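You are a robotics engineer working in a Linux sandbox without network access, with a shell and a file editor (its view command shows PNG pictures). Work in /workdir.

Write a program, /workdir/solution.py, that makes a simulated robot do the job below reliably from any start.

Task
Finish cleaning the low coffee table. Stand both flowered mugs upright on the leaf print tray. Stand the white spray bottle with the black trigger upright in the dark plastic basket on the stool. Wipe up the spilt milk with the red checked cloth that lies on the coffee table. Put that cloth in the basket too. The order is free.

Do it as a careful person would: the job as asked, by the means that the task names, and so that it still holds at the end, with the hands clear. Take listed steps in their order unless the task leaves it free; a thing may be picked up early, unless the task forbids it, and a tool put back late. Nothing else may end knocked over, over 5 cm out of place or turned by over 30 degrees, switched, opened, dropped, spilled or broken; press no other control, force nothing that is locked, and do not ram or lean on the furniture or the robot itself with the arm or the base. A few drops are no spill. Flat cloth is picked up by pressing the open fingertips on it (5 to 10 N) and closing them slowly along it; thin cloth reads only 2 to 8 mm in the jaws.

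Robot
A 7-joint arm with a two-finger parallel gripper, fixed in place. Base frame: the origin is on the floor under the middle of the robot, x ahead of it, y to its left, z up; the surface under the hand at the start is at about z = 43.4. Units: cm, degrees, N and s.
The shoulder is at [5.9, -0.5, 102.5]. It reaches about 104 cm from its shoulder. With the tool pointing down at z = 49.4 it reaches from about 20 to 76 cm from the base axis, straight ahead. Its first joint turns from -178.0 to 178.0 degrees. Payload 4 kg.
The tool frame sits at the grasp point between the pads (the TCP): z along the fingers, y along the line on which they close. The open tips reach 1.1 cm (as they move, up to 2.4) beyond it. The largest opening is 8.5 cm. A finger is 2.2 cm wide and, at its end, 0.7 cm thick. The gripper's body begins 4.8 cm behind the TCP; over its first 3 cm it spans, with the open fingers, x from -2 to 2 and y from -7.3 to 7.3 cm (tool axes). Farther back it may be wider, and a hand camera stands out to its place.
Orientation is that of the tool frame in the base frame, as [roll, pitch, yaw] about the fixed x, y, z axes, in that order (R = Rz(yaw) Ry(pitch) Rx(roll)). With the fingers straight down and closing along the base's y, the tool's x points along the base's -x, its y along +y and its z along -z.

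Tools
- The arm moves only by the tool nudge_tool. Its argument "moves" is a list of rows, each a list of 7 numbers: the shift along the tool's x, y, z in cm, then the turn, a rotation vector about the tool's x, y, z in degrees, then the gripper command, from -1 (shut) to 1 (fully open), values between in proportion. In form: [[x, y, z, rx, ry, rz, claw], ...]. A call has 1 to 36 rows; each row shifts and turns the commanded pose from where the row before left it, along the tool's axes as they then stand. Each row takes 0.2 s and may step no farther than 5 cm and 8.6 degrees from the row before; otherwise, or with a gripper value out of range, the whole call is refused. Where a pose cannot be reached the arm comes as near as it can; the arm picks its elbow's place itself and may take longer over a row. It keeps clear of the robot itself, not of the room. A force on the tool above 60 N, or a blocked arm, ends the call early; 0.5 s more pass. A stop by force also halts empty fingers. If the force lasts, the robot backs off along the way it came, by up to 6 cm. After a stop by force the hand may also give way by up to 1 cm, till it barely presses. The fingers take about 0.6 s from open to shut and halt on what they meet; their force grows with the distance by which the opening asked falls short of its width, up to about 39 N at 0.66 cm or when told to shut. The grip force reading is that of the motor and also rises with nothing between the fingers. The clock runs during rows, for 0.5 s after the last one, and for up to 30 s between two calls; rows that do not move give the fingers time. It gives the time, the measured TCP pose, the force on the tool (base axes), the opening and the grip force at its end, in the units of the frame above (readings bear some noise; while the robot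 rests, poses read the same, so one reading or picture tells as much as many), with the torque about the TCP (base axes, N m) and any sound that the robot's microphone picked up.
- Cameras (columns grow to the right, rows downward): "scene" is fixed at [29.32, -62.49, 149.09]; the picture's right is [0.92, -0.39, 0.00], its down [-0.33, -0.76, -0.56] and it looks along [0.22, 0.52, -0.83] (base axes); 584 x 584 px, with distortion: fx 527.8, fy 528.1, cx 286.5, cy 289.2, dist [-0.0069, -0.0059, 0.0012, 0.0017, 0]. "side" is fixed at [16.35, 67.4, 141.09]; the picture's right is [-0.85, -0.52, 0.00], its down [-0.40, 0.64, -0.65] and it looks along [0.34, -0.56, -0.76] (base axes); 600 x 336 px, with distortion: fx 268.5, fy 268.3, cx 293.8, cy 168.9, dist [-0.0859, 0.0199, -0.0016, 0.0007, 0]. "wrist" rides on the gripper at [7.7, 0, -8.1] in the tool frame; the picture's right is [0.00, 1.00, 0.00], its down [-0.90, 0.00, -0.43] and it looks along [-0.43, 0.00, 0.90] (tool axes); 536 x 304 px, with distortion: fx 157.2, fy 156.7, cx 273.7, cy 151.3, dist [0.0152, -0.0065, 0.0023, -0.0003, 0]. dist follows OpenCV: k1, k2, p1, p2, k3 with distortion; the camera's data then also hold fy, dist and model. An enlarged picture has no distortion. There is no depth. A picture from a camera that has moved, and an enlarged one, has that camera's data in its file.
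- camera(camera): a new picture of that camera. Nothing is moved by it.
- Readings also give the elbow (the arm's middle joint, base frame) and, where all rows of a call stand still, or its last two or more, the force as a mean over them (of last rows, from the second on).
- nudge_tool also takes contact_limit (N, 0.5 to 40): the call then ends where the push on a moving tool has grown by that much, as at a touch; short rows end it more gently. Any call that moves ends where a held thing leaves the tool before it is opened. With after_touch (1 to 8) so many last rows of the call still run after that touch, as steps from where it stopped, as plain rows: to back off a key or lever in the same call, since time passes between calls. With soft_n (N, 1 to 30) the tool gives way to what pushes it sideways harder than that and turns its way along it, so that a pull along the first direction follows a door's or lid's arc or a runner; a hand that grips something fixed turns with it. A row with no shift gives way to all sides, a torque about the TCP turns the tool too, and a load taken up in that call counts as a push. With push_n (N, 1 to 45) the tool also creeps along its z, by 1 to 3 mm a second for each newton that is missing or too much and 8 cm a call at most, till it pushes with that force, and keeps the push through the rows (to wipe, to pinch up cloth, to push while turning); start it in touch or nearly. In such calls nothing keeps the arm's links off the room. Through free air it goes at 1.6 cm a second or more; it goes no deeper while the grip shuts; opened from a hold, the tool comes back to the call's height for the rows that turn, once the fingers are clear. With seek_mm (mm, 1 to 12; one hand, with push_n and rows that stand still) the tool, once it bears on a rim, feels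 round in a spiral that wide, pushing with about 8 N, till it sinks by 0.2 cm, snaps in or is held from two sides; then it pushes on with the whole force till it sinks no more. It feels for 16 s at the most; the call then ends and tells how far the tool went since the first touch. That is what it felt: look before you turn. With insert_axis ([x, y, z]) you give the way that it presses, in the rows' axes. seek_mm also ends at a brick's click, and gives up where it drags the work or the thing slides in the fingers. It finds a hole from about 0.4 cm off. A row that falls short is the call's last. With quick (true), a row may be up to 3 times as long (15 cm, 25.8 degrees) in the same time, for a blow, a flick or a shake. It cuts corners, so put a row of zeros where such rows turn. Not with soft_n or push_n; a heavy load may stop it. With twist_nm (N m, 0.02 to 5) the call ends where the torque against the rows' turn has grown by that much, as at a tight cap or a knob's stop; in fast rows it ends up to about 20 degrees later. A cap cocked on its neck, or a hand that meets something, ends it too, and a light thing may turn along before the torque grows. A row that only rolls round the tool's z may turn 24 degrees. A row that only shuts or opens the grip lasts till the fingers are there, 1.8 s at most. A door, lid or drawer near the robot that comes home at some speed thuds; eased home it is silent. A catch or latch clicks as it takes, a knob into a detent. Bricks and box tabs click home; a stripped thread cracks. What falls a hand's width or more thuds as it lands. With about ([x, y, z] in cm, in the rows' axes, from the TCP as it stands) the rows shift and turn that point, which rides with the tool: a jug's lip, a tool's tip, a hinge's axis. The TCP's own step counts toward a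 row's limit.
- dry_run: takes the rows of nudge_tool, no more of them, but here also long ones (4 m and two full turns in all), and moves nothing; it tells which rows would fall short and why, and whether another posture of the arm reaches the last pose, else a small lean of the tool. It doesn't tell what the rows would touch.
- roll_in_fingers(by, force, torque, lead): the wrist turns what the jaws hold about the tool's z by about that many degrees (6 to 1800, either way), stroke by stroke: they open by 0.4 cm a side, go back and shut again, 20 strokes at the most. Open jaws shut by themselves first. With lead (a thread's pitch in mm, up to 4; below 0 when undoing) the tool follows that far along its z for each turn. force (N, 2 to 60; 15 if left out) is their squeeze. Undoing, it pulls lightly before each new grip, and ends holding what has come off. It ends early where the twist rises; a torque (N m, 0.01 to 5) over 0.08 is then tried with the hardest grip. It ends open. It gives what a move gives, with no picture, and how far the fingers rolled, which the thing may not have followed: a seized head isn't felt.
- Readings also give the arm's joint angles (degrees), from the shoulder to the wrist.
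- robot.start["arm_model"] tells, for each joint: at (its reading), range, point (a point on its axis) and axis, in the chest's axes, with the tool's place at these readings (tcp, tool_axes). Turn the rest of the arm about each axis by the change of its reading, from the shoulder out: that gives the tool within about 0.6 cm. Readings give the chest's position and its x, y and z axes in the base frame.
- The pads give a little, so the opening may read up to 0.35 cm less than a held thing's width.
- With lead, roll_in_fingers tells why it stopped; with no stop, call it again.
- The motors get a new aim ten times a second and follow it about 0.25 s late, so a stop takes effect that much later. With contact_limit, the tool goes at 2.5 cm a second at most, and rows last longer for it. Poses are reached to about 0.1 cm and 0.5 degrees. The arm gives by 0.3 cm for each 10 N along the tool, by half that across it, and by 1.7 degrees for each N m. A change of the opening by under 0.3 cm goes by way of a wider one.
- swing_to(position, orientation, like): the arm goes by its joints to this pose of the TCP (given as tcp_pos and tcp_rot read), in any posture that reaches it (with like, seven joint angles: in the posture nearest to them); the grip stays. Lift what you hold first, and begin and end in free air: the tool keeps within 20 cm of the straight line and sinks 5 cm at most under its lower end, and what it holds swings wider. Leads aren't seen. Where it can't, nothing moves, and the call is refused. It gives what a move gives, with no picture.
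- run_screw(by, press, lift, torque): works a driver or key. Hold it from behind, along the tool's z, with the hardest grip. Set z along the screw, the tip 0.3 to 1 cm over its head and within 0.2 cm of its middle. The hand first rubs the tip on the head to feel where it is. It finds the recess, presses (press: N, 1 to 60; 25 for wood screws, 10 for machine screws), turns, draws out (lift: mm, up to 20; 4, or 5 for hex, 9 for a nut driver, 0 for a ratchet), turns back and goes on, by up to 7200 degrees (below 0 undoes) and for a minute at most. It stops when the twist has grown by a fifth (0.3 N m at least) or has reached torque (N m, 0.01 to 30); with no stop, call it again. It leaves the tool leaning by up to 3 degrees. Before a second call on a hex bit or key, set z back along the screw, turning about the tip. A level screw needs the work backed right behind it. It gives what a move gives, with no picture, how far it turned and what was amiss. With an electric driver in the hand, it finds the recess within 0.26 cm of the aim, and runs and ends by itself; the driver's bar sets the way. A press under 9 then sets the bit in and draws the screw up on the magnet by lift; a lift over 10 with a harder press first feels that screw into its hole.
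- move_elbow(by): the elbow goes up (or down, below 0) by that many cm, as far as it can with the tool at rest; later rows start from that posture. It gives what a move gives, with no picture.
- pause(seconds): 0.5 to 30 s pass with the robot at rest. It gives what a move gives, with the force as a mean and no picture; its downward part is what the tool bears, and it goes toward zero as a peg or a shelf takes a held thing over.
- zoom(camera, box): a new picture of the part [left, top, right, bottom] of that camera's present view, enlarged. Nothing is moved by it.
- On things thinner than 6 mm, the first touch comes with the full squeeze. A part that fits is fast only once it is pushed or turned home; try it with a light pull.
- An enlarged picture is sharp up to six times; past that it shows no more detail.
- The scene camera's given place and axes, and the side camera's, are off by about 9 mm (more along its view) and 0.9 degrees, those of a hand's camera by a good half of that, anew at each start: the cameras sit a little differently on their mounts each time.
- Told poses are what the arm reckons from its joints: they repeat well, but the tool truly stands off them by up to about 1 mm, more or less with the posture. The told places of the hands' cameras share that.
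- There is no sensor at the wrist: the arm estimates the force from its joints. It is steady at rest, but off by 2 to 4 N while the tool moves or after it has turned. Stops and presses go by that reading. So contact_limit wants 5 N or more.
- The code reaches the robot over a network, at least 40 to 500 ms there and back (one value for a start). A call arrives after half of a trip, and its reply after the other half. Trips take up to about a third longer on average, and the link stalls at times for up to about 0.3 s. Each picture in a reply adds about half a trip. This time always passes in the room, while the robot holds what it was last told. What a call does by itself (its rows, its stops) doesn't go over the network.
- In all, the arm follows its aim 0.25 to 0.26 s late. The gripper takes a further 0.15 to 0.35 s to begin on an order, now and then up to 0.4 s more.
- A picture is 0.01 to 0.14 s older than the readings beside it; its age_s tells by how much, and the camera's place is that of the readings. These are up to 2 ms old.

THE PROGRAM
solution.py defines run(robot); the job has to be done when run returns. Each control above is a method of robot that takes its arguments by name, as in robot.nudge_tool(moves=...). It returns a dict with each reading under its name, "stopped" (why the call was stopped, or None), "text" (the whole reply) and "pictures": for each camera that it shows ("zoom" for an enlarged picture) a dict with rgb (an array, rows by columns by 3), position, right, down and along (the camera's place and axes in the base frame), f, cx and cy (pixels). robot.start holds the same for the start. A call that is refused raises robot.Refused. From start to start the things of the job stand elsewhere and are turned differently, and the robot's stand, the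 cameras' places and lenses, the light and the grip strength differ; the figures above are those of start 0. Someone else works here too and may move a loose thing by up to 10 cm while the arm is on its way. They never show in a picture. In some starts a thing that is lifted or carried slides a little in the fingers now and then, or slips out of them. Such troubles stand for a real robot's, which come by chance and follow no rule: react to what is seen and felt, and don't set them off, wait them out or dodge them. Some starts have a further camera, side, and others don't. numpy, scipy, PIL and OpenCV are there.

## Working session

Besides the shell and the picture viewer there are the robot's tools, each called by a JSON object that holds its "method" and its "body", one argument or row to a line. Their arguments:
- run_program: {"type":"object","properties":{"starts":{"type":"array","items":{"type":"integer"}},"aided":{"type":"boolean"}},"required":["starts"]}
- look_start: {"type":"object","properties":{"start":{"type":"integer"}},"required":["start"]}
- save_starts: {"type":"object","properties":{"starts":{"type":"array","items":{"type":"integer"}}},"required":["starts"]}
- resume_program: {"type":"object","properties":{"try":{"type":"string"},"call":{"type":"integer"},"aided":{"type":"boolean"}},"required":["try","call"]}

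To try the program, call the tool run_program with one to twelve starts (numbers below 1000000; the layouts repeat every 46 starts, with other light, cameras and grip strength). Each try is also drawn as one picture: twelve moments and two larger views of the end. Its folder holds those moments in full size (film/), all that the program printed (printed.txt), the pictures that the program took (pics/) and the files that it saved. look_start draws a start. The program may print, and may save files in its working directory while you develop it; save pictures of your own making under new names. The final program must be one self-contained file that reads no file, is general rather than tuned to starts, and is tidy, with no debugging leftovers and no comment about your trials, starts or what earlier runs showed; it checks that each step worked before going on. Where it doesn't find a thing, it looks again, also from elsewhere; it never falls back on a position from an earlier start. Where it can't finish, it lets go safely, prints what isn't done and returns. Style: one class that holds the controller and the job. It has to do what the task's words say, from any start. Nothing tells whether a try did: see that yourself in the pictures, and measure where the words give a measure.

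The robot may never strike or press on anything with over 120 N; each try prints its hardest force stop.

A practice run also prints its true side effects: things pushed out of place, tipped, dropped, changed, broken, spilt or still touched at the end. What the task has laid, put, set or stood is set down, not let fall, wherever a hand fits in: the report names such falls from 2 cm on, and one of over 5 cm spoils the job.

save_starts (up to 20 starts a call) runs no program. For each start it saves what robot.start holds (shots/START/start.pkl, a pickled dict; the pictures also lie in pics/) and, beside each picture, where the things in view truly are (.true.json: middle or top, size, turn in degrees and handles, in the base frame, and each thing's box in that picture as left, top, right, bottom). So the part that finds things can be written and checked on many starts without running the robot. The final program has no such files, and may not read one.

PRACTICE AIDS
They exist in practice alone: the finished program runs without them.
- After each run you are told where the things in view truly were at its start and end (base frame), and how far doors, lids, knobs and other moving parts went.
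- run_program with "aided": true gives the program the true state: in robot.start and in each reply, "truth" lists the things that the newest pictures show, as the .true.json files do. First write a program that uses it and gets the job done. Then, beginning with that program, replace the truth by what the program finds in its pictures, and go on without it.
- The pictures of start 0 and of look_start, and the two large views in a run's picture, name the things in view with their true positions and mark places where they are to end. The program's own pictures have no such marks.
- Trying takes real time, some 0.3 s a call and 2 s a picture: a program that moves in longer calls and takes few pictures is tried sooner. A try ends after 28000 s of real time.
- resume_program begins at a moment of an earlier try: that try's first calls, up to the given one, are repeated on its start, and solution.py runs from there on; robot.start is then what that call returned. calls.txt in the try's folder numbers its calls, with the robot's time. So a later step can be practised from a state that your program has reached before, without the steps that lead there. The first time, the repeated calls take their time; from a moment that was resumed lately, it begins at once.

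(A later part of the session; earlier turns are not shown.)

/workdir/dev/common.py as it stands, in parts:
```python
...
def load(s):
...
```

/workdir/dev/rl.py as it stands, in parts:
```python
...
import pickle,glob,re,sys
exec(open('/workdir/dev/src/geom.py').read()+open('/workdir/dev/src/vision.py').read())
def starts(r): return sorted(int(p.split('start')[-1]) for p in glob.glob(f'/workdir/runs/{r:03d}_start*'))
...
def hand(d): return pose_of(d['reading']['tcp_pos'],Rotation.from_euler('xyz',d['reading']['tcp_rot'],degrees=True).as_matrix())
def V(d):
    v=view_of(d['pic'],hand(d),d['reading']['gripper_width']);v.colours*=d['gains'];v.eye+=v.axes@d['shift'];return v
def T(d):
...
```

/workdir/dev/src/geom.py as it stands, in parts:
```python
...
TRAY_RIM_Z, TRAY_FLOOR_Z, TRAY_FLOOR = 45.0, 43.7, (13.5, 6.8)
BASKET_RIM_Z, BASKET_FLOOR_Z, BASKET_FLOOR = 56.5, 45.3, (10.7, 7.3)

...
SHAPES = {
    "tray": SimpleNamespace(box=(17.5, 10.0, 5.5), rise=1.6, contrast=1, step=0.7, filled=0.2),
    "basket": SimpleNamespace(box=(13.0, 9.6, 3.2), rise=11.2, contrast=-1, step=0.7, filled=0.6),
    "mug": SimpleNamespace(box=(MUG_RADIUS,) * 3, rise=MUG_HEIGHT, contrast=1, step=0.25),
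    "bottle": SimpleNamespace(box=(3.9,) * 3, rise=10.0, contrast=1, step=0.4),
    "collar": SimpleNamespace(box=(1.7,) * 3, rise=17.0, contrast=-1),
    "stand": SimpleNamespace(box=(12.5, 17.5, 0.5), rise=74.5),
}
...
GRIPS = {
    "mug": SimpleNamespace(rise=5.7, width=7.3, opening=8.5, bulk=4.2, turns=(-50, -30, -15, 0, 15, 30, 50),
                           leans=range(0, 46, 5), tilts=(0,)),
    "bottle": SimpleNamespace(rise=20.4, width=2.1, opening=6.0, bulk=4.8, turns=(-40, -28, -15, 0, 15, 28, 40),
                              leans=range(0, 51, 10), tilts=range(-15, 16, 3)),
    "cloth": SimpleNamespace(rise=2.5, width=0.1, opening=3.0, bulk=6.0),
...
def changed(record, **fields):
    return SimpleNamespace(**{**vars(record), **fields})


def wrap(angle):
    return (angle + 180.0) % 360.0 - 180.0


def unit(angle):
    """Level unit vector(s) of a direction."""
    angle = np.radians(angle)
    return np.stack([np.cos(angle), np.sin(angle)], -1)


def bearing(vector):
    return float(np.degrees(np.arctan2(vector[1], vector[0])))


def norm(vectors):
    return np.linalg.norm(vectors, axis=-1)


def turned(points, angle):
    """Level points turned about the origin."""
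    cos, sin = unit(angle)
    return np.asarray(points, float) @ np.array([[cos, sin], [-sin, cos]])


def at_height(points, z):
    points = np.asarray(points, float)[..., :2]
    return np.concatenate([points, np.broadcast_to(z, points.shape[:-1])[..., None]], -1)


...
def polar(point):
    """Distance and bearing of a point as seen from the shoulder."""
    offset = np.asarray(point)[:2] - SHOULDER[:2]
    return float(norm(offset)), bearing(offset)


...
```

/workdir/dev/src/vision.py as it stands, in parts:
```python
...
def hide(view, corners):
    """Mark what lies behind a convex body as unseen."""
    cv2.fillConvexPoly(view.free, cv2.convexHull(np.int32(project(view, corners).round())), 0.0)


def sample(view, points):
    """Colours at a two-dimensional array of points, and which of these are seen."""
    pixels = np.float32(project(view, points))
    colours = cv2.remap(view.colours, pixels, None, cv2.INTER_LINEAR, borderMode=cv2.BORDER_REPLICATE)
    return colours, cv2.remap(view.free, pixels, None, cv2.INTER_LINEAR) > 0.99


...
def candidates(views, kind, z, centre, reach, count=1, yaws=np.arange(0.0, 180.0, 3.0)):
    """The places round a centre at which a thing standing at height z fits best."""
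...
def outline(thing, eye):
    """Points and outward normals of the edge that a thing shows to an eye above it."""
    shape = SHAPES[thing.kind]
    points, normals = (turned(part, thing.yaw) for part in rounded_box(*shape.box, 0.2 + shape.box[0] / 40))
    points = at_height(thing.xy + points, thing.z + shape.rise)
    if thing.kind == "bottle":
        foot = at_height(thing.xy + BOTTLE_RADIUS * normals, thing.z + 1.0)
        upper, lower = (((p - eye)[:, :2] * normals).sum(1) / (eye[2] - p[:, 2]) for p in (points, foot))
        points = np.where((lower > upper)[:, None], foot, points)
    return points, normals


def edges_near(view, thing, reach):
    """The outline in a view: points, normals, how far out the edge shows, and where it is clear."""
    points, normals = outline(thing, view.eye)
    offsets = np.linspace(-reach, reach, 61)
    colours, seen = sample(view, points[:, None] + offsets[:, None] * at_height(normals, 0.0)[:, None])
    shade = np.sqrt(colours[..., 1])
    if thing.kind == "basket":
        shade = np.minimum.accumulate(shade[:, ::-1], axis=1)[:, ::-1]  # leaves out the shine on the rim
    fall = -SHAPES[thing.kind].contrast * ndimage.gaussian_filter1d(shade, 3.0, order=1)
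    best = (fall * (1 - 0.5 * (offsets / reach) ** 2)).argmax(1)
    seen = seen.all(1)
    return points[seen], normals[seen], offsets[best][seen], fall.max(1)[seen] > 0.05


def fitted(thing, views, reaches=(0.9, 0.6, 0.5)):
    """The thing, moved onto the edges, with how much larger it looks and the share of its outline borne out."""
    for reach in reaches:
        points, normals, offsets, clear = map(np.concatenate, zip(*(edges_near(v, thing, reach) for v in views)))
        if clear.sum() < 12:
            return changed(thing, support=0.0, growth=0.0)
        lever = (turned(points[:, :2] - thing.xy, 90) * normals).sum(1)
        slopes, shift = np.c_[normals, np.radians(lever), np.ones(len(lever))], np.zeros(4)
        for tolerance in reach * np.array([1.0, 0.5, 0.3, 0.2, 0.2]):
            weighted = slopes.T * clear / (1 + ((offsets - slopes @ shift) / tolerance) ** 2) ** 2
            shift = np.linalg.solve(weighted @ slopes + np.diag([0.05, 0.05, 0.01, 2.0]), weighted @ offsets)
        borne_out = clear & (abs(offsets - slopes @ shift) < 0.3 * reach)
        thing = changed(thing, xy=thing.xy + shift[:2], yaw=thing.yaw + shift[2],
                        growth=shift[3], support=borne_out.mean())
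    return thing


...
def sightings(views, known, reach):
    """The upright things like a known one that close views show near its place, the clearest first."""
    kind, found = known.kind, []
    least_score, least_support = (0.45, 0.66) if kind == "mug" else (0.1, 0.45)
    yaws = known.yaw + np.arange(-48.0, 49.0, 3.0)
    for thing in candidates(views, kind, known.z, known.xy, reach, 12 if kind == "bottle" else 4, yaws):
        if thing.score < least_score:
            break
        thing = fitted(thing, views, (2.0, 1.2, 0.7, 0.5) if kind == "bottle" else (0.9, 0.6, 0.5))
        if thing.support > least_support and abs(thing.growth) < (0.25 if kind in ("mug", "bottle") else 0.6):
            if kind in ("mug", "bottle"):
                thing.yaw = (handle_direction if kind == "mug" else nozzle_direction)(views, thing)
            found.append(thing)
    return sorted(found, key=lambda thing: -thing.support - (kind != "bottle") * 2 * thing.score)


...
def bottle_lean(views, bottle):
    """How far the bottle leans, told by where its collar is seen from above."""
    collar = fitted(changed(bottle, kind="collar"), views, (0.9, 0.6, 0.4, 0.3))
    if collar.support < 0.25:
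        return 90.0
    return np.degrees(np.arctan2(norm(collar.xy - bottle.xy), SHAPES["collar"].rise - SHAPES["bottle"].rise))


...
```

View /workdir/dev/a.png

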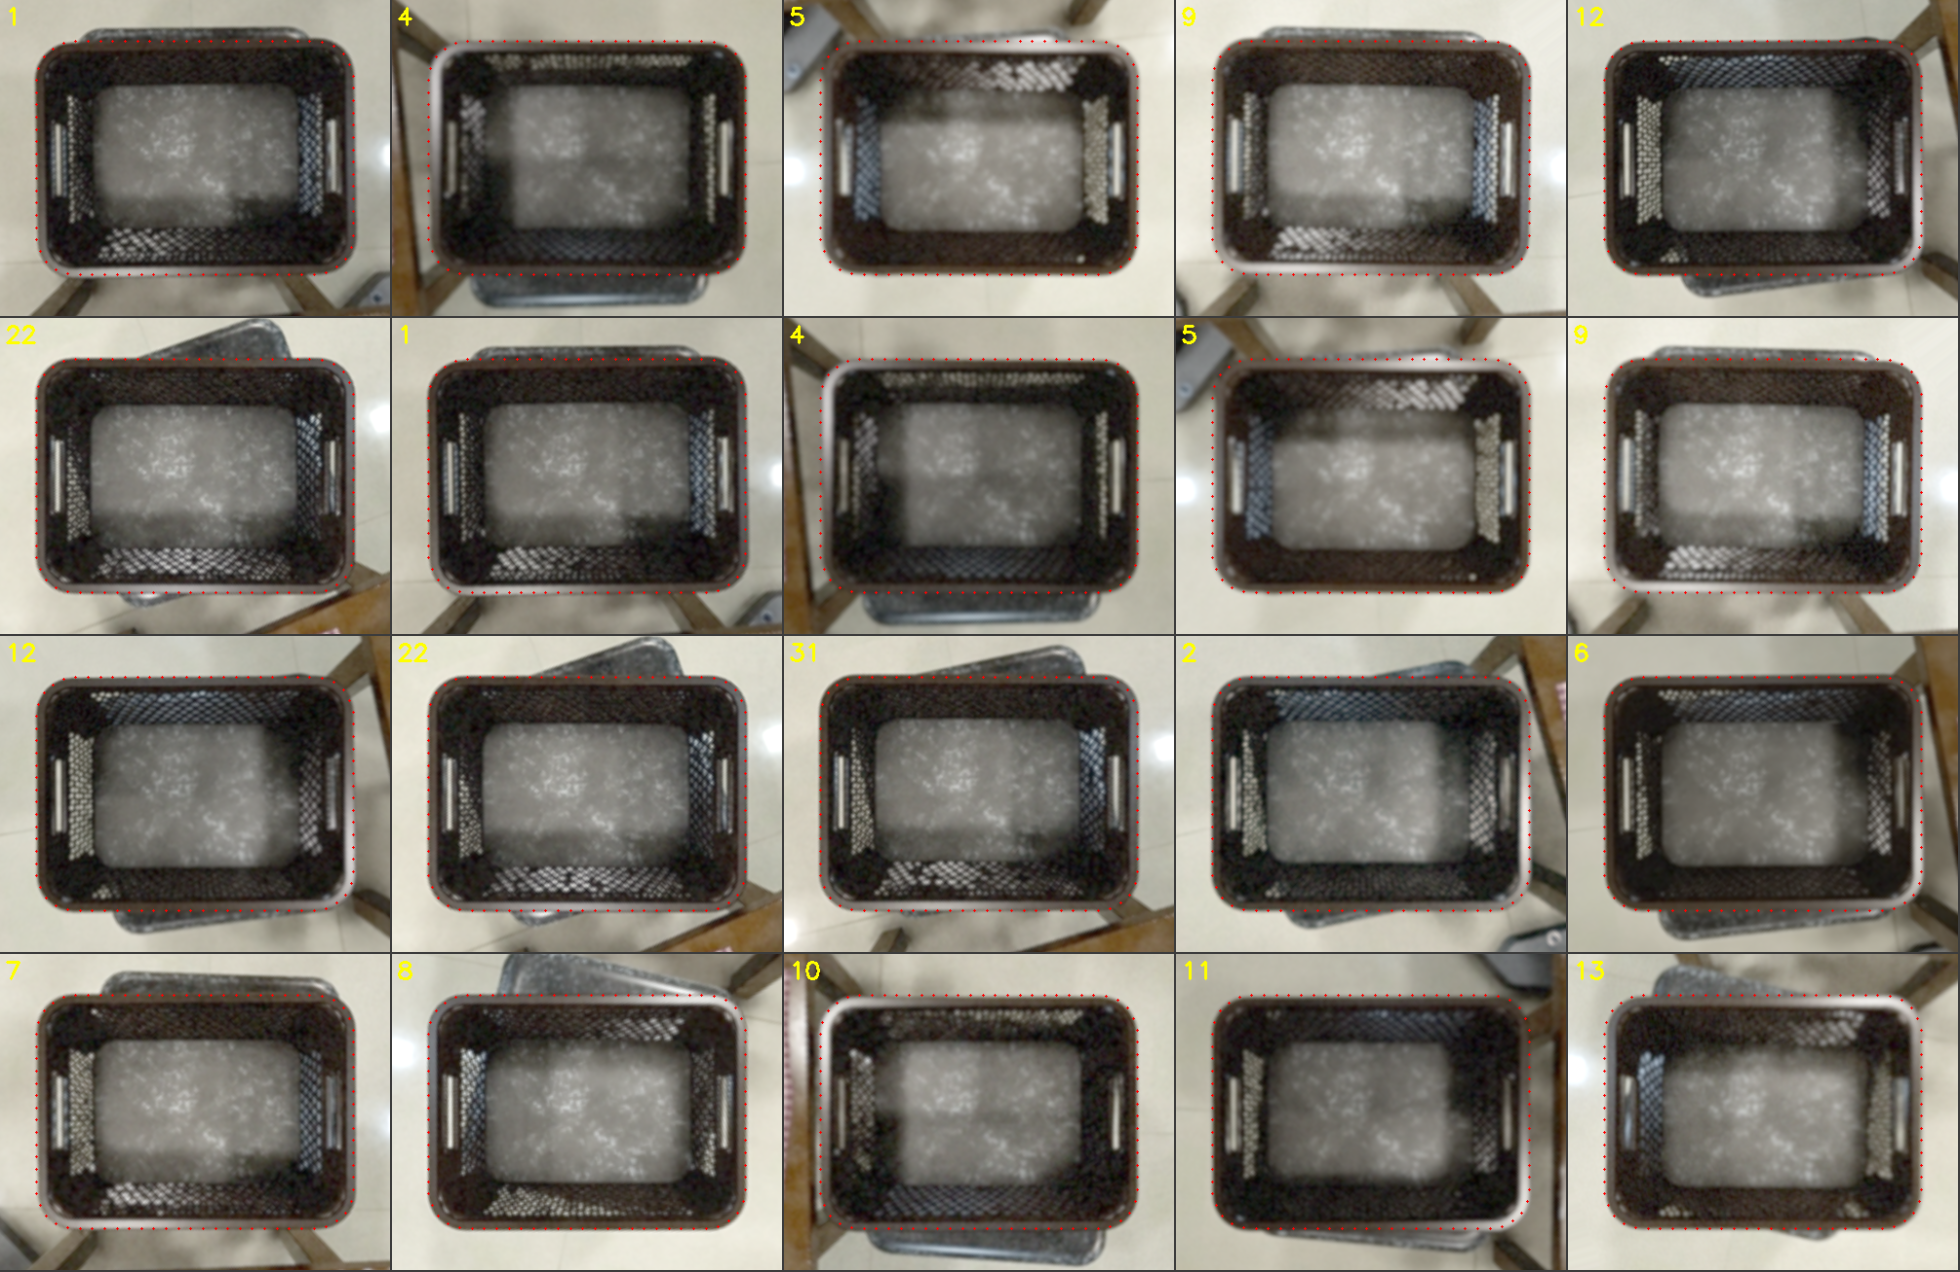

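```bash
cd /workdir/dev && cat > t2.py <<'E'
exec(open('rl.py').read())
B=[x for x in pickle.load(open('bb.pkl','rb')) if x['kind']=='basket']
def VV(x):
    v=V(x);w=x['reading']['gripper_width'];h=hand(x)
    if w<2.8:
        kind='bottle' if w>1.2 else 'cloth';hang=20.4 if h[2]<100 else h[2]-60.5
        ring = h[:2] + GRIPS[kind].bulk * unit(np.arange(0, 360, 20))
        top = h[2] + {"mug": 3.0, "bottle": -8.0, "cloth": -3.0}[kind]
        hide(v, np.vstack([at_height(ring, h[2]-hang), at_height(ring, top)]))
    return v
for x in B:
    x['v']=v=VV(x);k=changed(x['thing'],xy=x['prior'])
    x['c']=candidates([v],'basket',k.z,k.xy,14,1,k.yaw + np.arange(-48.0, 49.0, 3.0))[0]
    x['held']=x['reading']['gripper_width']<2.8
def test(name,reaches,verbose=False):
    R=[]
    for x in B:
        f=fitted(x['c'],[x['v']],reaches)
        R.append((norm(f.xy-x['true'][0]),abs(wrap(2*(f.yaw-x['true'][1])))/2,f.support,f.growth,x['held'],norm(x['c'].xy-x['true'][0])))
        if verbose and (R[-1][0]>.45 or R[-1][2]<.65): print(x['run'],x['start'],x['n'],x['tag'][-30:],np.round(R[-1],2))
    R=np.array(R)
    for h in(0,1):
        r=R[(R[:,4]==h)&(R[:,5]<3)];print(name,h,len(r),'err',np.percentile(r[:,0],[50,90,100]).round(2),'yaw',np.percentile(r[:,1],[50,100]).round(1),'sup',np.percentile(r[:,2],[0,10,50]).round(2),'g',np.percentile(r[:,3],[0,50,100]).round(2))
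test('old',(.9,.6,.5))
for IN,CL in((.6,.7),(.6,1.0),(.55,1.5),(.5,2)):
  def edges_near(view, thing, reach):
    points, normals = outline(thing, view.eye)
    points=points-IN*at_height(normals,0.)
    offsets = np.linspace(-reach, reach, 61)
    colours, seen = sample(view, points[:, None] + offsets[:, None] * at_height(normals, 0.0)[:, None])
    shade = np.sqrt(colours[..., 1])
    shade = np.minimum.accumulate(shade[:, ::-1], axis=1)[:, ::-1]
    shade=np.minimum(shade,shade[:,:1]+CL)
    fall = -SHAPES[thing.kind].contrast * ndimage.gaussian_filter1d(shade, 3.0, order=1)
    best = (fall * (1 - 0.5 * (offsets / reach) ** 2)).argmax(1)
    seen = seen.all(1)
    return points[seen], normals[seen], offsets[best][seen], fall.max(1)[seen] > 0.03
  test((IN,CL),(.9,.6,.5));test((IN,CL,'w'),(1.5,.9,.6),CL==1.0)
E
python3 t2.py
```

```text
old 0 65 err [0.5  0.87 0.94] yaw [0.4 2.8] sup [0.4  0.49 0.7 ] g [-0.34 -0.04  0.13]
old 1 18 err [1.14 2.19 2.99] yaw [ 1.2 19.3] sup [0.27 0.38 0.68] g [-0.34  0.02  0.26]
(0.6, 0.7) 0 65 err [0.17 0.21 0.25] yaw [0.3 1.1] sup [0.72 0.76 0.81] g [-0.32 -0.21 -0.12]
(0.6, 0.7) 1 18 err [0.39 2.39 2.49] yaw [ 1. 20.] sup [0.27 0.39 0.62] g [-0.24 -0.16  0.01]
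(0.6, 0.7, 'w') 0 65 err [0.16 0.21 0.25] yaw [0.3 1.1] sup [0.7  0.74 0.78] g [-0.33 -0.22 -0.13]
(0.6, 0.7, 'w') 1 18 err [0.35 1.87 2.52] yaw [ 0.9 16.6] sup [0.38 0.42 0.72] g [-0.29 -0.17 -0.04]
(0.6, 1.0) 0 65 err [0.17 0.21 0.25] yaw [0.2 1.1] sup [0.74 0.76 0.83] g [-0.29 -0.19 -0.09]
(0.6, 1.0) 1 18 err [0.42 2.41 2.49] yaw [ 1.  19.8] sup [0.31 0.42 0.66] g [-0.22 -0.13  0.05]
18 1 77 pt/put_away/set_down/look/look [ 3.41 88.96  0.47 -0.18  1.    3.44]
18 4 54 pt/put_away/set_down/look/look [ 9.35  0.54  0.16 -0.08  1.   10.04]
18 5 234 pt/put_away/set_down/look/look [ 1.44  4.14  0.66 -0.07  1.    2.71]
18 5 238 pt/put_away/set_down/look/look [ 3.96  0.28  0.46 -0.18  1.    3.83]
18 9 69 pt/put_away/set_down/look/look [ 3.390e+00  8.913e+01  5.500e-01 -3.000e-02  1.000e+00  3.320e+00]
18 22 351 pt/put_away/set_down/look/look [ 3.39 70.73  0.29 -0.13  1.    3.63]
18 22 371 pt/put_away/set_down/look/look [ 4.98 65.68  0.09 -0.    1.    4.98]
19 1 160 lance/glance/look_at/look/look [ 6.4   4.6   0.46 -0.11  1.    5.95]
19 4 160 lance/glance/look_at/look/look [11.79 14.06  0.19  0.    1.   11.  ]
19 5 276 lance/glance/look_at/look/look [ 2.64 16.04  0.35 -0.02  1.    3.88]
19 9 172 lance/glance/look_at/look/look [ 4.18e+00  1.37e+01  2.40e-01 -1.00e-02  1.00e+00  4.82e+00]
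19 12 56 lance/glance/look_at/look/look [ 0.49  0.22  0.61 -0.07  1.    0.76]
19 22 178 lance/glance/look_at/look/look [5.870e+00 3.853e+01 4.300e-01 1.000e-02 1.000e+00 5.220e+00]
19 31 187 lance/glance/look_at/look/look [ 9.62 19.28  0.45  0.03  1.    9.8 ]
20 2 137 lance/glance/look_at/look/look [ 2.5  16.72  0.44 -0.14  1.    2.61]
20 2 271 lance/glance/look_at/look/look [ 0.54 10.63  0.45 -0.03  1.    1.53]
20 6 162 lance/glance/look_at/look/look [ 1.21  9.28  0.42 -0.02  1.    1.65]
20 7 56 lance/glance/look_at/look/look [ 3.28  0.6   0.44 -0.02  1.    3.09]
20 7 163 lance/glance/look_at/look/look [ 8.12 20.47  0.2   0.    1.    7.82]
20 8 74 lance/glance/look_at/look/look [ 7.15  0.06  0.51 -0.11  1.    6.01]
20 11 157 lance/glance/look_at/look/look [ 8.23  2.33  0.39 -0.18  1.    8.24]
20 13 159 lance/glance/look_at/look/look [ 1.55 10.13  0.38 -0.12  1.    2.05]
20 26 169 lance/glance/look_at/look/look [2.5  3.56 0.42 0.02 1.   3.05]
20 26 172 xpr>/inspect/look_at/look/look [ 0.49  0.43  0.9  -0.14  1.    0.93]
20 26 175 lance/glance/look_at/look/look [ 2.49  0.7   0.58 -0.05  1.    2.67]
(0.6, 1.0, 'w') 0 65 err [0.17 0.21 0.26] yaw [0.3 1.1] sup [0.75 0.78 0.81] g [-0.3 -0.2 -0.1]
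(0.6, 1.0, 'w') 1 18 err [0.23 1.84 2.5 ] yaw [ 0.7 16.7] sup [0.38 0.44 0.75] g [-0.27 -0.14 -0.02]
(0.55, 1.5) 0 65 err [0.17 0.22 0.41] yaw [0.3 1.2] sup [0.7  0.73 0.85] g [-0.29 -0.2  -0.08]
(0.55, 1.5) 1 18 err [0.5  2.41 2.52] yaw [ 0.8 21.1] sup [0.29 0.33 0.68] g [-0.23 -0.12  0.03]
(0.55, 1.5, 'w') 0 65 err [0.17 0.21 0.24] yaw [0.2 1.2] sup [0.73 0.8  0.86] g [-0.3  -0.21 -0.09]
(0.55, 1.5, 'w') 1 18 err [0.23 1.86 2.5 ] yaw [ 0.7 15.3] sup [0.37 0.45 0.8 ] g [-0.29 -0.14  0.02]
(0.5, 2) 0 65 err [0.17 0.47 0.5 ] yaw [0.3 1.4] sup [0.57 0.74 0.86] g [-0.3  -0.21 -0.05]
(0.5, 2) 1 18 err [0.81 2.37 2.47] yaw [ 0.8 21.4] sup [0.31 0.36 0.62] g [-0.26 -0.08  0.07]
(0.5, 2, 'w') 0 65 err [0.17 0.39 0.45] yaw [0.3 1.2] sup [0.65 0.74 0.88] g [-0.32 -0.22 -0.11]
(0.5, 2, 'w') 1 18 err [0.22 2.21 2.46] yaw [ 0.8 16.4] sup [0.41 0.46 0.81] g [-0.31 -0.16  0.07]
```

```bash
cd /workdir/dev && python3 - <<'E'
import re
p='src/vision.py';s=open(p).read()
s=s.replace('''    points = at_height(thing.xy + points, thing.z + shape.rise)
    if thing.kind == "bottle":''','''    points = at_height(thing.xy + points - (thing.kind == "basket") * BASKET_LIP * normals, thing.z + shape.rise)
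    if thing.kind == "bottle":''')
s=s.replace('''    if thing.kind == "basket":
        shade = np.minimum.accumulate(shade[:, ::-1], axis=1)[:, ::-1]  # leaves out the shine on the rim
''','''    if thing.kind == "basket":  # only the first step from the black wall to the lip counts
        shade = np.minimum.accumulate(shade[:, ::-1], axis=1)[:, ::-1]
        shade = np.minimum(shade, shade[:, :1] + 1.3)
''')
s=s.replace('''def fitted(thing, views, reaches=(0.9, 0.6, 0.5)):
    """The thing, moved onto the edges, with how much larger it looks and the share of its outline borne out."""
    for reach in reaches:''','''def fitted(thing, views, first_reaches=()):
    """The thing, moved onto the edges, with how much larger it looks and the share of its outline borne out."""
    for reach in (*first_reaches, 0.9, 0.6, 0.5):''')
s=s.replace('''thing = fitted(thing, views, (2.0, 1.2, 0.7, 0.5) if kind == "bottle" else (0.9, 0.6, 0.5))''','''thing = fitted(thing, views, {"bottle": (2.0, 1.2), "basket": (1.5,)}.get(kind, ()))''')
s=re.sub(r'def bottle_lean.*?\n\n\n','',s,flags=re.S)
open(p,'w').write(s)
p='src/geom.py';s=open(p).read()
s=s.replace('BASKET_RIM_Z, BASKET_FLOOR_Z, BASKET_FLOOR = 56.5, 45.3, (10.7, 7.3)','BASKET_RIM_Z, BASKET_FLOOR_Z, BASKET_FLOOR, BASKET_LIP = 56.5, 45.3, (10.7, 7.3), 0.75')
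s=s.replace('''    "collar": SimpleNamespace(box=(1.7,) * 3, rise=17.0, contrast=-1),\n''','')
open(p,'w').write(s)
E
cat > t2.py <<'E'
exec(open('rl.py').read())
B=pickle.load(open('bb.pkl','rb'))
def VV(x):
    v=V(x);w=x['reading']['gripper_width'];h=hand(x)
    if w<8:
        kind='mug' if w>6 else 'bottle' if w>1.2 else 'cloth';hang=5.7 if w>6 else 20.4 if h[2]<100 else h[2]-60.5
        ring = h[:2] + GRIPS[kind].bulk * unit(np.arange(0, 360, 20))
        top = h[2] + {"mug": 3.0, "bottle": -8.0, "cloth": -3.0}[kind]
        hide(v, np.vstack([at_height(ring, h[2]-hang), at_height(ring, top)]))
    return v
R=[];G=[]
for x in B:
    v=VV(x);k=changed(x['thing'],xy=x['prior']);held=x['reading']['gripper_width']<8
    if 'glance' in x['tag']:
        t=changed(k,xy=x['true'][0],yaw=x['true'][1]);f=fitted(t,[v])
        bad=[fitted(changed(t,xy=t.xy+d*unit(a)),[v]) for d in(3,6) for a in range(0,360,45)]
        bad=[round(b.support,2) for b,(d,a) in zip(bad,itertools.product((3,6),range(0,360,45))) if norm(b.xy-t.xy-d*unit(a))<.7 and b.support>.4]
        print(x['run'],x['start'],x['kind'],x['reading']['gripper_width'],'err %.2f sup %.2f'%(norm(f.xy-t.xy),f.support),bad) if bad or f.support<.6 or norm(f.xy-t.xy)>.5 else 0
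    elif not held:
        f=sightings([v],k,14.)
        if not f: print('MISS',x['run'],x['start'],x['n'],x['kind']);continue
        f=f[0];R.append((x['kind']=='basket',norm(f.xy-x['true'][0]),f.support,f.growth))
R=np.array(R)
for k in(0,1): print(np.percentile(R[R[:,0]==k][:,1:],[0,10,50,90,100],axis=0).round(2).T)
E
python3 t2.py
```

```text
19 1 basket 2.09 err 0.07 sup 0.88 [np.float64(0.5), np.float64(0.57), np.float64(0.42)]
19 1 tray 7.18 err 0.01 sup 0.91 [np.float64(0.5), np.float64(0.5), np.float64(0.46)]
19 1 tray 7.18 err 0.16 sup 0.81 [np.float64(0.44)]
19 1 basket 0.19 err 0.26 sup 0.87 [np.float64(0.57), np.float64(0.64), np.float64(0.41), np.float64(0.47)]
19 4 basket 2.09 err 0.17 sup 0.85 [np.float64(0.5), np.float64(0.58), np.float64(0.42)]
19 4 tray 7.25 err 0.17 sup 0.86 [np.float64(0.48)]
19 9 basket 2.12 err 0.16 sup 0.79 [np.float64(0.67), np.float64(0.4), np.float64(0.43), np.float64(0.44)]
19 9 tray 7.39 err 0.11 sup 0.99 [np.float64(0.45), np.float64(0.49), np.float64(0.4)]
19 9 basket 0.75 err 0.24 sup 0.61 [np.float64(0.48), np.float64(0.54), np.float64(0.54)]
19 12 tray 7.38 err 0.13 sup 0.90 [np.float64(0.42), np.float64(0.41)]
19 12 tray 7.17 err 0.14 sup 0.97 [np.float64(0.46)]
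19 12 basket 0.21 err 0.07 sup 0.78 [np.float64(0.48)]
19 22 basket 2.08 err 0.28 sup 0.58 []
19 31 tray 7.32 err 0.11 sup 1.00 [np.float64(0.77), np.float64(0.84), np.float64(0.67), np.float64(0.81)]
19 31 tray 7.36 err 0.11 sup 0.79 [np.float64(0.44)]
19 31 basket 2.09 err 0.41 sup 0.24 []
20 2 tray 7.24 err 0.03 sup 1.00 [np.float64(0.6)]
20 2 tray 7.28 err 0.00 sup 0.00 []
20 2 basket 0.2 err 0.11 sup 0.61 [np.float64(0.46)]
20 6 basket 2.08 err 0.15 sup 0.90 [np.float64(0.61), np.float64(0.51)]
20 6 tray 7.2 err 0.19 sup 0.95 [np.float64(0.63), np.float64(0.45), np.float64(0.62)]
20 6 tray 7.33 err 0.25 sup 0.87 [np.float64(0.69), np.float64(0.63)]
20 7 basket 2.08 err 0.16 sup 0.81 [np.float64(0.45), np.float64(0.55), np.float64(0.5), np.float64(0.56)]
20 7 basket 0.23 err 0.54 sup 0.63 []
20 8 basket 2.08 err 0.10 sup 0.66 [np.float64(0.41), np.float64(0.45)]
20 8 tray 7.2 err 0.10 sup 0.99 [np.float64(0.5), np.float64(0.56), np.float64(0.41)]
20 8 basket 0.2 err 0.16 sup 0.70 [np.float64(0.44)]
20 11 basket 2.12 err 0.16 sup 0.89 [np.float64(0.51), np.float64(0.54), np.float64(0.6), np.float64(0.44)]
20 11 tray 7.21 err 0.10 sup 1.00 [np.float64(0.63), np.float64(0.64), np.float64(0.55)]
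20 11 tray 7.24 err 0.18 sup 0.99 [np.float64(0.58), np.float64(0.43), np.float64(0.5), np.float64(0.54)]
20 11 basket 0.2 err 0.25 sup 0.90 [np.float64(0.61), np.float64(0.56), np.float64(0.42)]
20 13 tray 7.37 err 0.25 sup 0.85 [np.float64(0.7), np.float64(0.75)]
20 13 tray 7.25 err 0.31 sup 0.67 [np.float64(0.48)]
20 13 basket 2.09 err 0.53 sup 0.64 []
20 26 basket 2.06 err 0.50 sup 0.71 [np.float64(0.53)]
20 26 basket 2.06 err 0.51 sup 0.78 [np.float64(0.52)]
[[ 0.02  0.05  0.13  0.33  2.21]
 [ 0.62  0.8   0.87  0.97  0.99]
 [-0.05 -0.03 -0.01  0.01  0.03]]
[[ 0.06  0.1   0.17  0.21  0.24]
 [ 0.69  0.74  0.79  0.83  0.84]
 [-0.13 -0.11 -0.03  0.01  0.08]]
```

```bash
cd /workdir/dev && cat src/expbase.py src/exp7.py zs.py pv.py; ls ../runs/ | grep -E "^01[0-7]" | tr '\n' ' '; ls ../runs/014_start3/pics
```

```text
class Base(Job):
    def st(s):
        s.truth(); t=s.pick(); return np.r_[t.xy,t.z,t.tilt,s.T['cloth'].xy]
    def views(s,P,r=14): s.peek('scene',P,r);s.peek('side',P,r)
    def begin(s):
        cl=[t for t in s.robot.start['truth'] if t['name']=='checked cloth'][0];oc=np.array(cl['own_corners'])[:,:2]
        s.c0=c=np.array(cl['centre'][:2]);a=polar(c)[1];h=pose([*from_polar(55,a),85],a,15)
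        s.reading=s.robot.swing_to(position=h[:3].tolist(),orientation=Rotation.from_matrix(axes(h)).as_euler('xyz',degrees=True).tolist(),like=[a,29,0,94,0,42,0]);s.aim=h
        s.truth()
        u=oc[0]+oc[1]-oc[2]-oc[3];u/=norm(u);v=turned(u,90);s.u=u;s.v=v
        if norm(s.T['bottle'].xy-c)<18: s.pick=lambda:s.T['bottle'];s.d=u
        else: s.pick=lambda:min(s.T['mug'],key=lambda m:norm(m.xy-c));s.d=v

def run(robot):
    spy=Spy(robot)
    try: Exp(spy).work()
    finally: spy.close()
class Exp(Base):
    def work(s):
        s.begin();s.pick=lambda:min(s.T['mug'],key=lambda m:norm(m.xy-s.c0));th=s.pick();d=s.v;O=[]
        def log():
            o=s.robot.camera(camera='side');c=[t for t in o['truth'] if t['name']=='checked cloth'];O.append(round(c[0]['top_z']-s.aim[2],1) if c else None);s.views(s.aim[:3]-[0,0,3],11)
            return c and c[0]['top_z']<s.aim[2]-12
        obs=s.others(th)
        h=min((pose([*th.xy,49.1],th.yaw-r) for r in(-50,-30,0,30,50,130,150,180,210,230)),key=lambda h:strain(h)*.1+crowding(clearance(h,8.5,obs))+10*unit(h[3])@d)
        s.travel(raised(h,58),72);s.follow([h],6);s.grip(6.9,3);s.grip(0)
        s.follow([raised(h,80)],12);a=polar(h)[1]
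        s.follow([pose([*from_polar(60,a),82],a,40),pose([*from_polar(75,a),82],a,90),pose([*from_polar(72,a),85],a,135)],20,30);log()
        for k in range(3):
            s.robot.nudge_tool(moves=[[0,0,0,0,0,r,-1] for r in [10]*6+[-10]*12+[10]*6])
            if log(): break
            s.robot.nudge_tool(moves=[[0,0,z,0,0,r,-1] for z,r in [(5,20),(-5,-20),(5,-20),(-5,20)]*4],quick=True)
            if log(): break
        print(round(wrap(h[3]-bearing(-d))),s.reading['gripper_width'],O)
import sys
from common import *
run=sys.argv[1];starts=sys.argv[2].split(',');w=int(sys.argv[3]);cols=int(sys.argv[4]);sel=eval(sys.argv[5]) if len(sys.argv)>5 else None
pat=sys.argv[6] if len(sys.argv)>6 else 'zoom'
ims=[]
for s in starts:
    fs=sorted(glob.glob(f'/workdir/runs/{run}_start{s}/pics/*{pat}.png'))
    if sel is not None: fs=[fs[k] for k in sel if -len(fs)<=k<len(fs)]
    for f in fs:
        i=cv2.imread(f)[...,::-1];i=gam(cv2.resize(i,None,fx=w/i.shape[1],fy=w/i.shape[1],interpolation=cv2.INTER_AREA)).copy();cv2.putText(i,s+':'+os.path.basename(f)[:3],(3,14),0,.5,(255,255,0),1);ims.append(i)
sheet(ims,cols,'/workdir/dev/a.png')
# pv.py RUN "start:n,start:n,..." [w cols]  -> a.png of pictures by call number
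import sys,pickle,cv2,numpy as np
sys.path.insert(0,'/workdir/dev')
r=int(sys.argv[1]);w=int(sys.argv[3]) if len(sys.argv)>3 else 400;cols=int(sys.argv[4]) if len(sys.argv)>4 else 3
ims=[];C={}
for it in sys.argv[2].split(','):
    s,n=map(int,it.split(':'))
    if s not in C: C={s:pickle.load(open(f'/workdir/runs/{r:03d}_start{s}/data.pkl','rb'))}
    d=[d for d in C[s] if d['n']==n][0];im=d['pic']['rgb']
    im=(255*(im/255.)**0.75).astype(np.uint8)
    k=min(w/im.shape[1],w*0.8/im.shape[0]);im=cv2.resize(im,None,fx=k,fy=k,interpolation=cv2.INTER_AREA if k<1 else cv2.INTER_CUBIC)
    o=np.zeros((int(w*0.8)+1,w+1,3),np.uint8);o[:im.shape[0],:im.shape[1]]=im
    cv2.putText(o,it,(3,14),0,0.5,(255,255,0),1);ims.append(o)
h=max(np.nonzero(i.any((1,2)))[0].max() for i in ims)+2;ims=[i[:h] for i in ims]
while len(ims)%cols: ims.append(ims[0]*0)
cv2.imwrite('/workdir/dev/a.png',np.vstack([np.hstack(ims[i:i+cols]) for i in range(0,len(ims),cols)])[...,::-1])
010_start0 010_start20 010_start3 010_start5 011_start0 011_start20 011_start24 011_start3 012_start0 012_start22 012_start24 012_start3 013_start0 013_start20 013_start24 013_start3 014_start0 014_start20 014_start24 014_start3 015_start0 015_start20 015_start24 015_start3 016_start0 016_start20 016_start24 016_start3 017_start0 017_start10 017_start20 017_start24 017_start3 000_scene.json
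000_scene.png
000_side.json
000_side.png
000_wrist.json
000_wrist.png
003_wrist.json
003_wrist.png
013_side.json
013_side.png
014_zoom.json
014_zoom.png
015_zoom.json
015_zoom.png
018_side.json
018_side.png
019_zoom.json
019_zoom.png
020_zoom.json
020_zoom.png
023_side.json
023_side.png
024_zoom.json
024_zoom.png
025_zoom.json
025_zoom.png
028_side.json
028_side.png
029_zoom.json
029_zoom.png
030_zoom.json
030_zoom.png
033_side.json
033_side.png
034_zoom.json
034_zoom.png
035_zoom.json
035_zoom.png
038_side.json
038_side.png
039_zoom.json
039_zoom.png
040_zoom.json
040_zoom.png
043_side.json
043_side.png
044_zoom.json
044_zoom.png
045_zoom.json
045_zoom.png
```

```bash
cd /workdir/dev && python3 zs.py 014 3,20,24,0 380 5 "[0,1,4,5,-1]"
```

```text
(no output)
```

View /workdir/dev/a.png

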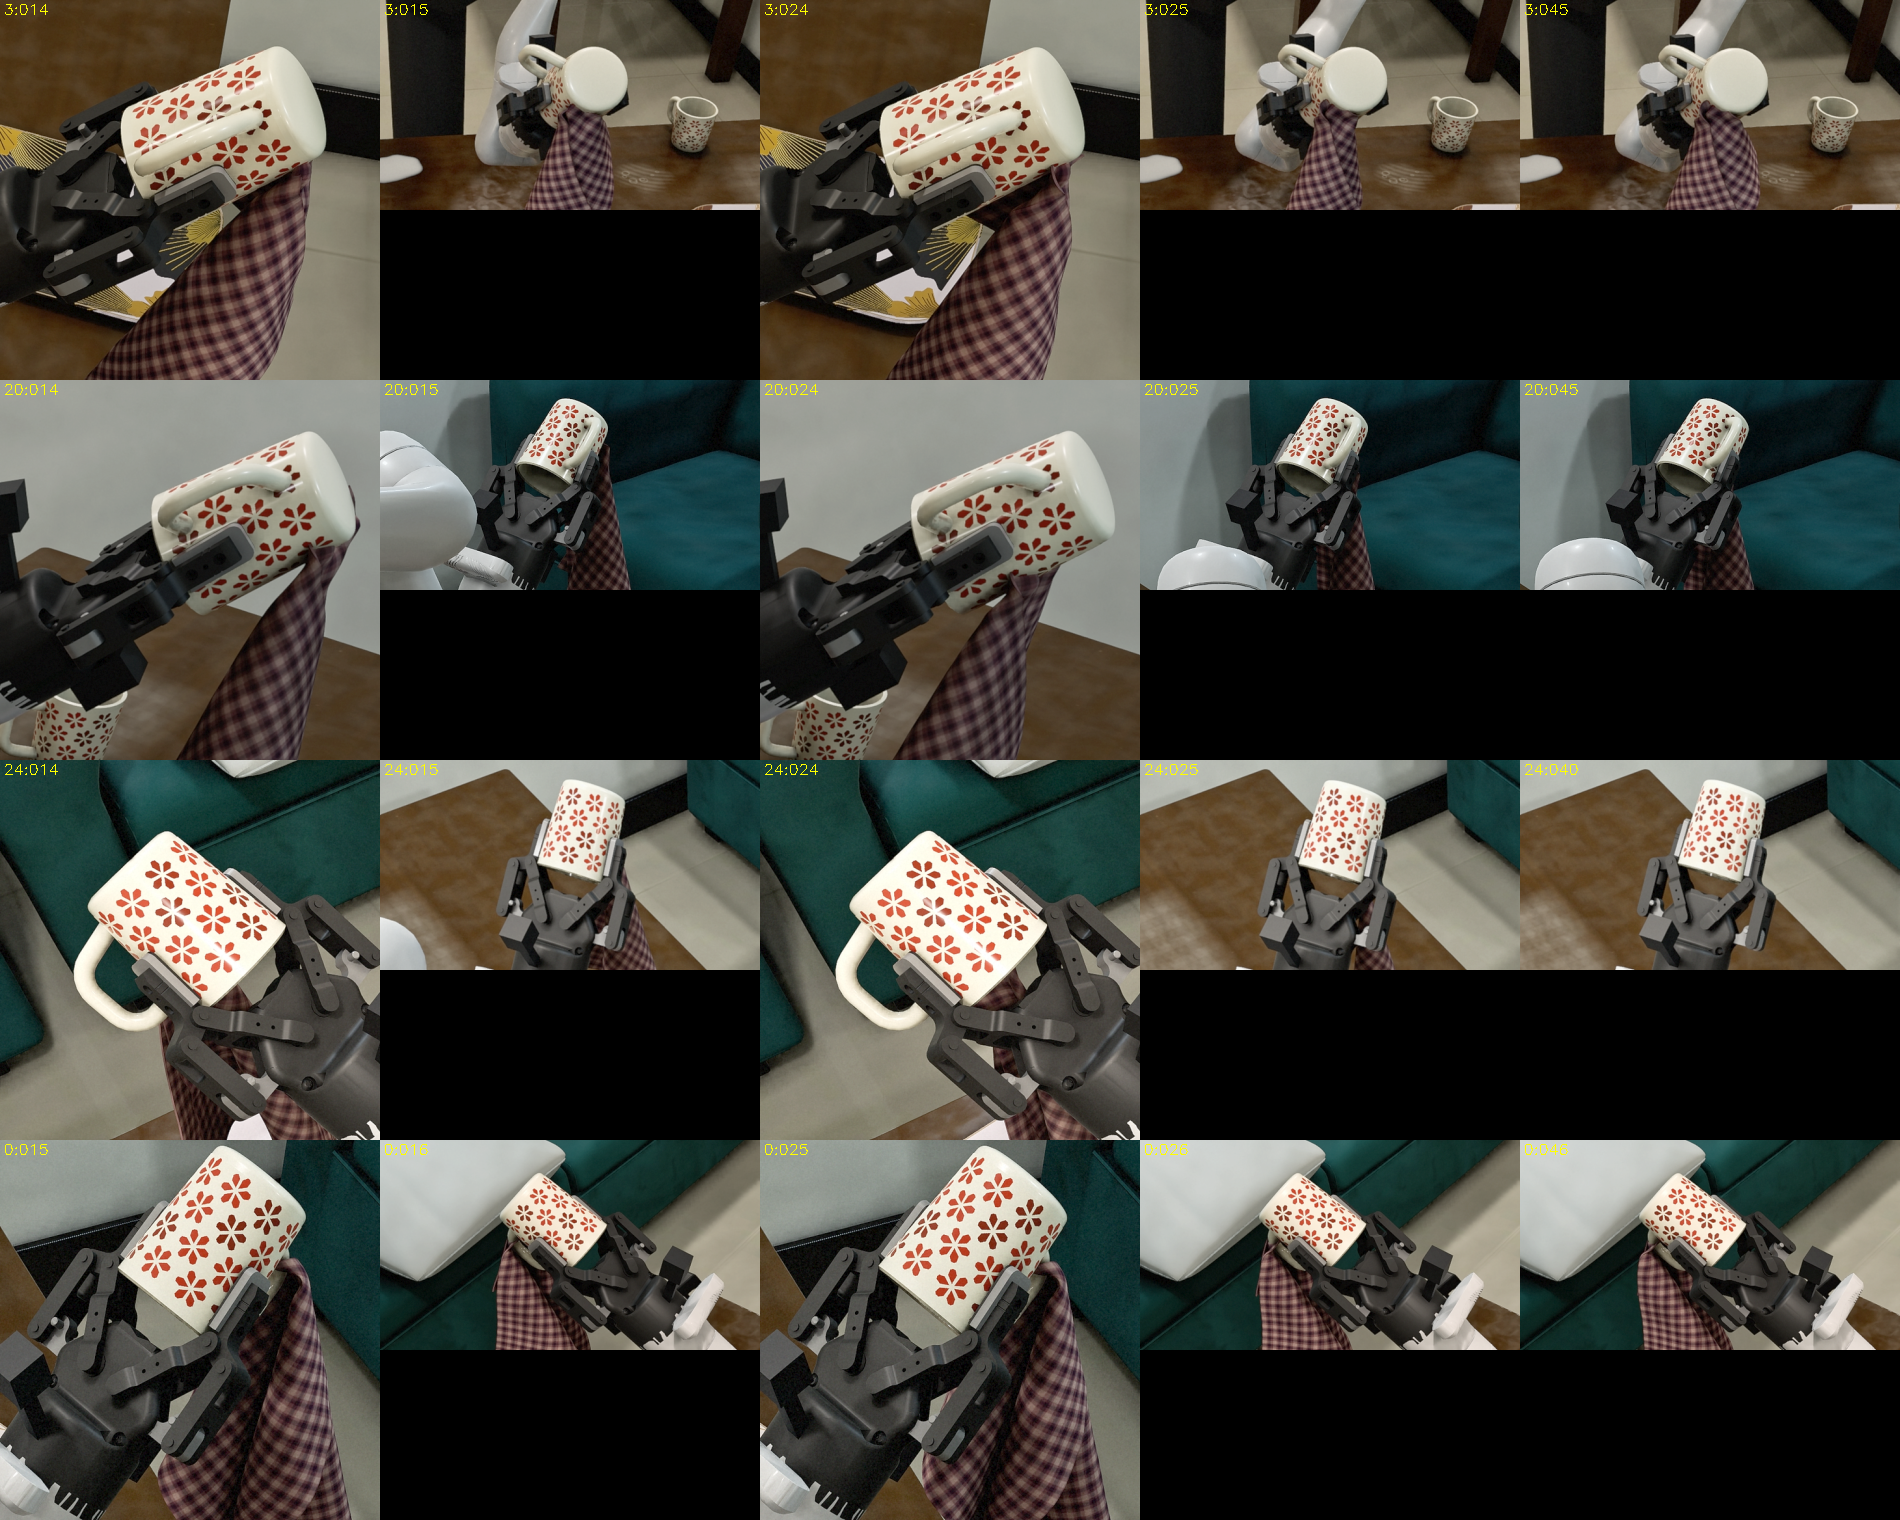

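{"method": "save_starts", "body": {
  "starts": [46,49,66,69,70,92,95,112,115,116]
}}

```text
shots/46: start.pkl, pics/000_scene.true.json, pics/000_wrist.true.json, pics/000_side.true.json
shots/49: start.pkl, pics/000_scene.true.json, pics/000_wrist.true.json, pics/000_side.true.json
shots/66: start.pkl, pics/000_scene.true.json, pics/000_wrist.true.json, pics/000_side.true.json
shots/69: start.pkl, pics/000_scene.true.json, pics/000_wrist.true.json, pics/000_side.true.json
shots/70: start.pkl, pics/000_scene.true.json, pics/000_wrist.true.json, pics/000_side.true.json
shots/92: start.pkl, pics/000_scene.true.json, pics/000_wrist.true.json, pics/000_side.true.json
shots/95: start.pkl, pics/000_scene.true.json, pics/000_wrist.true.json, pics/000_side.true.json
shots/112: start.pkl, pics/000_scene.true.json, pics/000_wrist.true.json, pics/000_side.true.json
shots/115: start.pkl, pics/000_scene.true.json, pics/000_wrist.true.json, pics/000_side.true.json
shots/116: start.pkl, pics/000_scene.true.json, pics/000_wrist.true.json, pics/000_side.true.json
```

```bash
cd /workdir/dev && cat build.sh
cat > t3.py <<'E'
exec(open('rl.py').read())
import json
K={}
for l in(0,3,20,23,24):
  for s in(l,l+46,l+92):
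    st=pickle.load(open(f'/workdir/shots/{s}/start.pkl','rb'))
    J=[t for f in glob.glob(f'/workdir/shots/{s}/pics/*.true.json') for t in json.load(open(f))['things']]
    cl=[t for t in J if t['name']=='checked cloth'][0];c=np.array(cl['centre'][:2]);oc=np.array(cl['own_corners'])[:,:2]
    m=min([t for t in T(dict(truth=J)) if t.kind=='mug'],key=lambda t:norm(t.xy-c))
    u=oc[0]+oc[1]-oc[2]-oc[3];u/=norm(u);v=turned(u,90)
    K[tuple(np.round(st['pictures']['scene']['position'],2).tolist())]=s
    print(s,list(st['pictures']),'mug',np.round(polar(m.xy)),'yaw',m.yaw,'in cloth',((m.xy-c)@u).round(1),((m.xy-c)@v).round(1),'v',round(bearing(v)),'top',cl['top_z'])
print(K)
E
python3 t3.py
```

```text
#!/bin/sh
# build.sh final | dev | expN
cd /workdir/dev/src
case $1 in
final) cat geom.py vision.py job.py > ../../solution.py;;
dev) cat geom.py vision.py job.py devlog.py devrun.py > ../../solution.py;;
*) cat geom.py vision.py job.py devlog.py devrun.py $1.py > ../../solution.py;;
esac
python3 -m py_compile ../../solution.py && wc -l ../../solution.py; rm -rf ../../__pycache__
0 ['scene', 'wrist', 'side'] mug [55. 13.] yaw -82.0 in cloth -0.9 -17.0 v -93 top 46.7
46 ['scene', 'wrist', 'side'] mug [55. 13.] yaw -82.0 in cloth -0.9 -17.0 v -93 top 46.7
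92 ['scene', 'wrist', 'side'] mug [55. 13.] yaw -82.0 in cloth -0.9 -17.0 v -93 top 46.7
3 ['scene', 'wrist', 'side'] mug [ 45. -43.] yaw -42.0 in cloth 3.3 -15.3 v -137 top 45.4
49 ['scene', 'wrist', 'side'] mug [ 45. -43.] yaw -42.0 in cloth 3.3 -15.3 v -137 top 45.4
95 ['scene', 'wrist', 'side'] mug [ 45. -43.] yaw -42.0 in cloth 3.3 -15.3 v -137 top 45.4
20 ['scene', 'wrist', 'side'] mug [43. 13.] yaw 31.0 in cloth 9.2 -14.5 v -92 top 44.6
66 ['scene', 'wrist', 'side'] mug [43. 13.] yaw 31.0 in cloth 9.2 -14.6 v -92 top 44.6
112 ['scene', 'wrist', 'side'] mug [43. 13.] yaw 31.0 in cloth 9.2 -14.6 v -92 top 44.6
23 ['scene', 'wrist', 'side'] mug [50. 33.] yaw -72.0 in cloth 15.6 -15.2 v -95 top 47.5
69 ['scene', 'wrist', 'side'] mug [50. 33.] yaw -72.0 in cloth 15.6 -15.2 v -95 top 47.5
115 ['scene', 'wrist', 'side'] mug [50. 33.] yaw -72.0 in cloth 15.6 -15.1 v -95 top 47.5
24 ['scene', 'wrist', 'side'] mug [53. 30.] yaw -160.0 in cloth 10.8 -15.6 v -92 top 45.8
70 ['scene', 'wrist', 'side'] mug [53. 30.] yaw -160.0 in cloth 10.8 -15.6 v -92 top 45.8
116 ['scene', 'wrist', 'side'] mug [53. 30.] yaw -160.0 in cloth 10.8 -15.6 v -92 top 45.8
{(29.32, -62.49, 149.09): 0, (130.4, -64.01, 162.54): 46, (2.86, -78.28, 119.27): 92, (-4.71, -92.66, 145.93): 3, (8.72, -151.46, 139.02): 49, (52.18, -119.36, 124.01): 95, (100.53, -74.38, 120.72): 20, (20.37, 67.67, 140.57): 66, (7.06, -65.35, 127.52): 112, (135.76, 40.52, 120.2): 23, (38.68, -53.09, 146.42): 69, (19.97, 65.1, 145.37): 115, (10.94, 43.73, 137.11): 24, (63.66, -52.9, 138.63): 70, (41.49, -55.87, 133.06): 116}
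```

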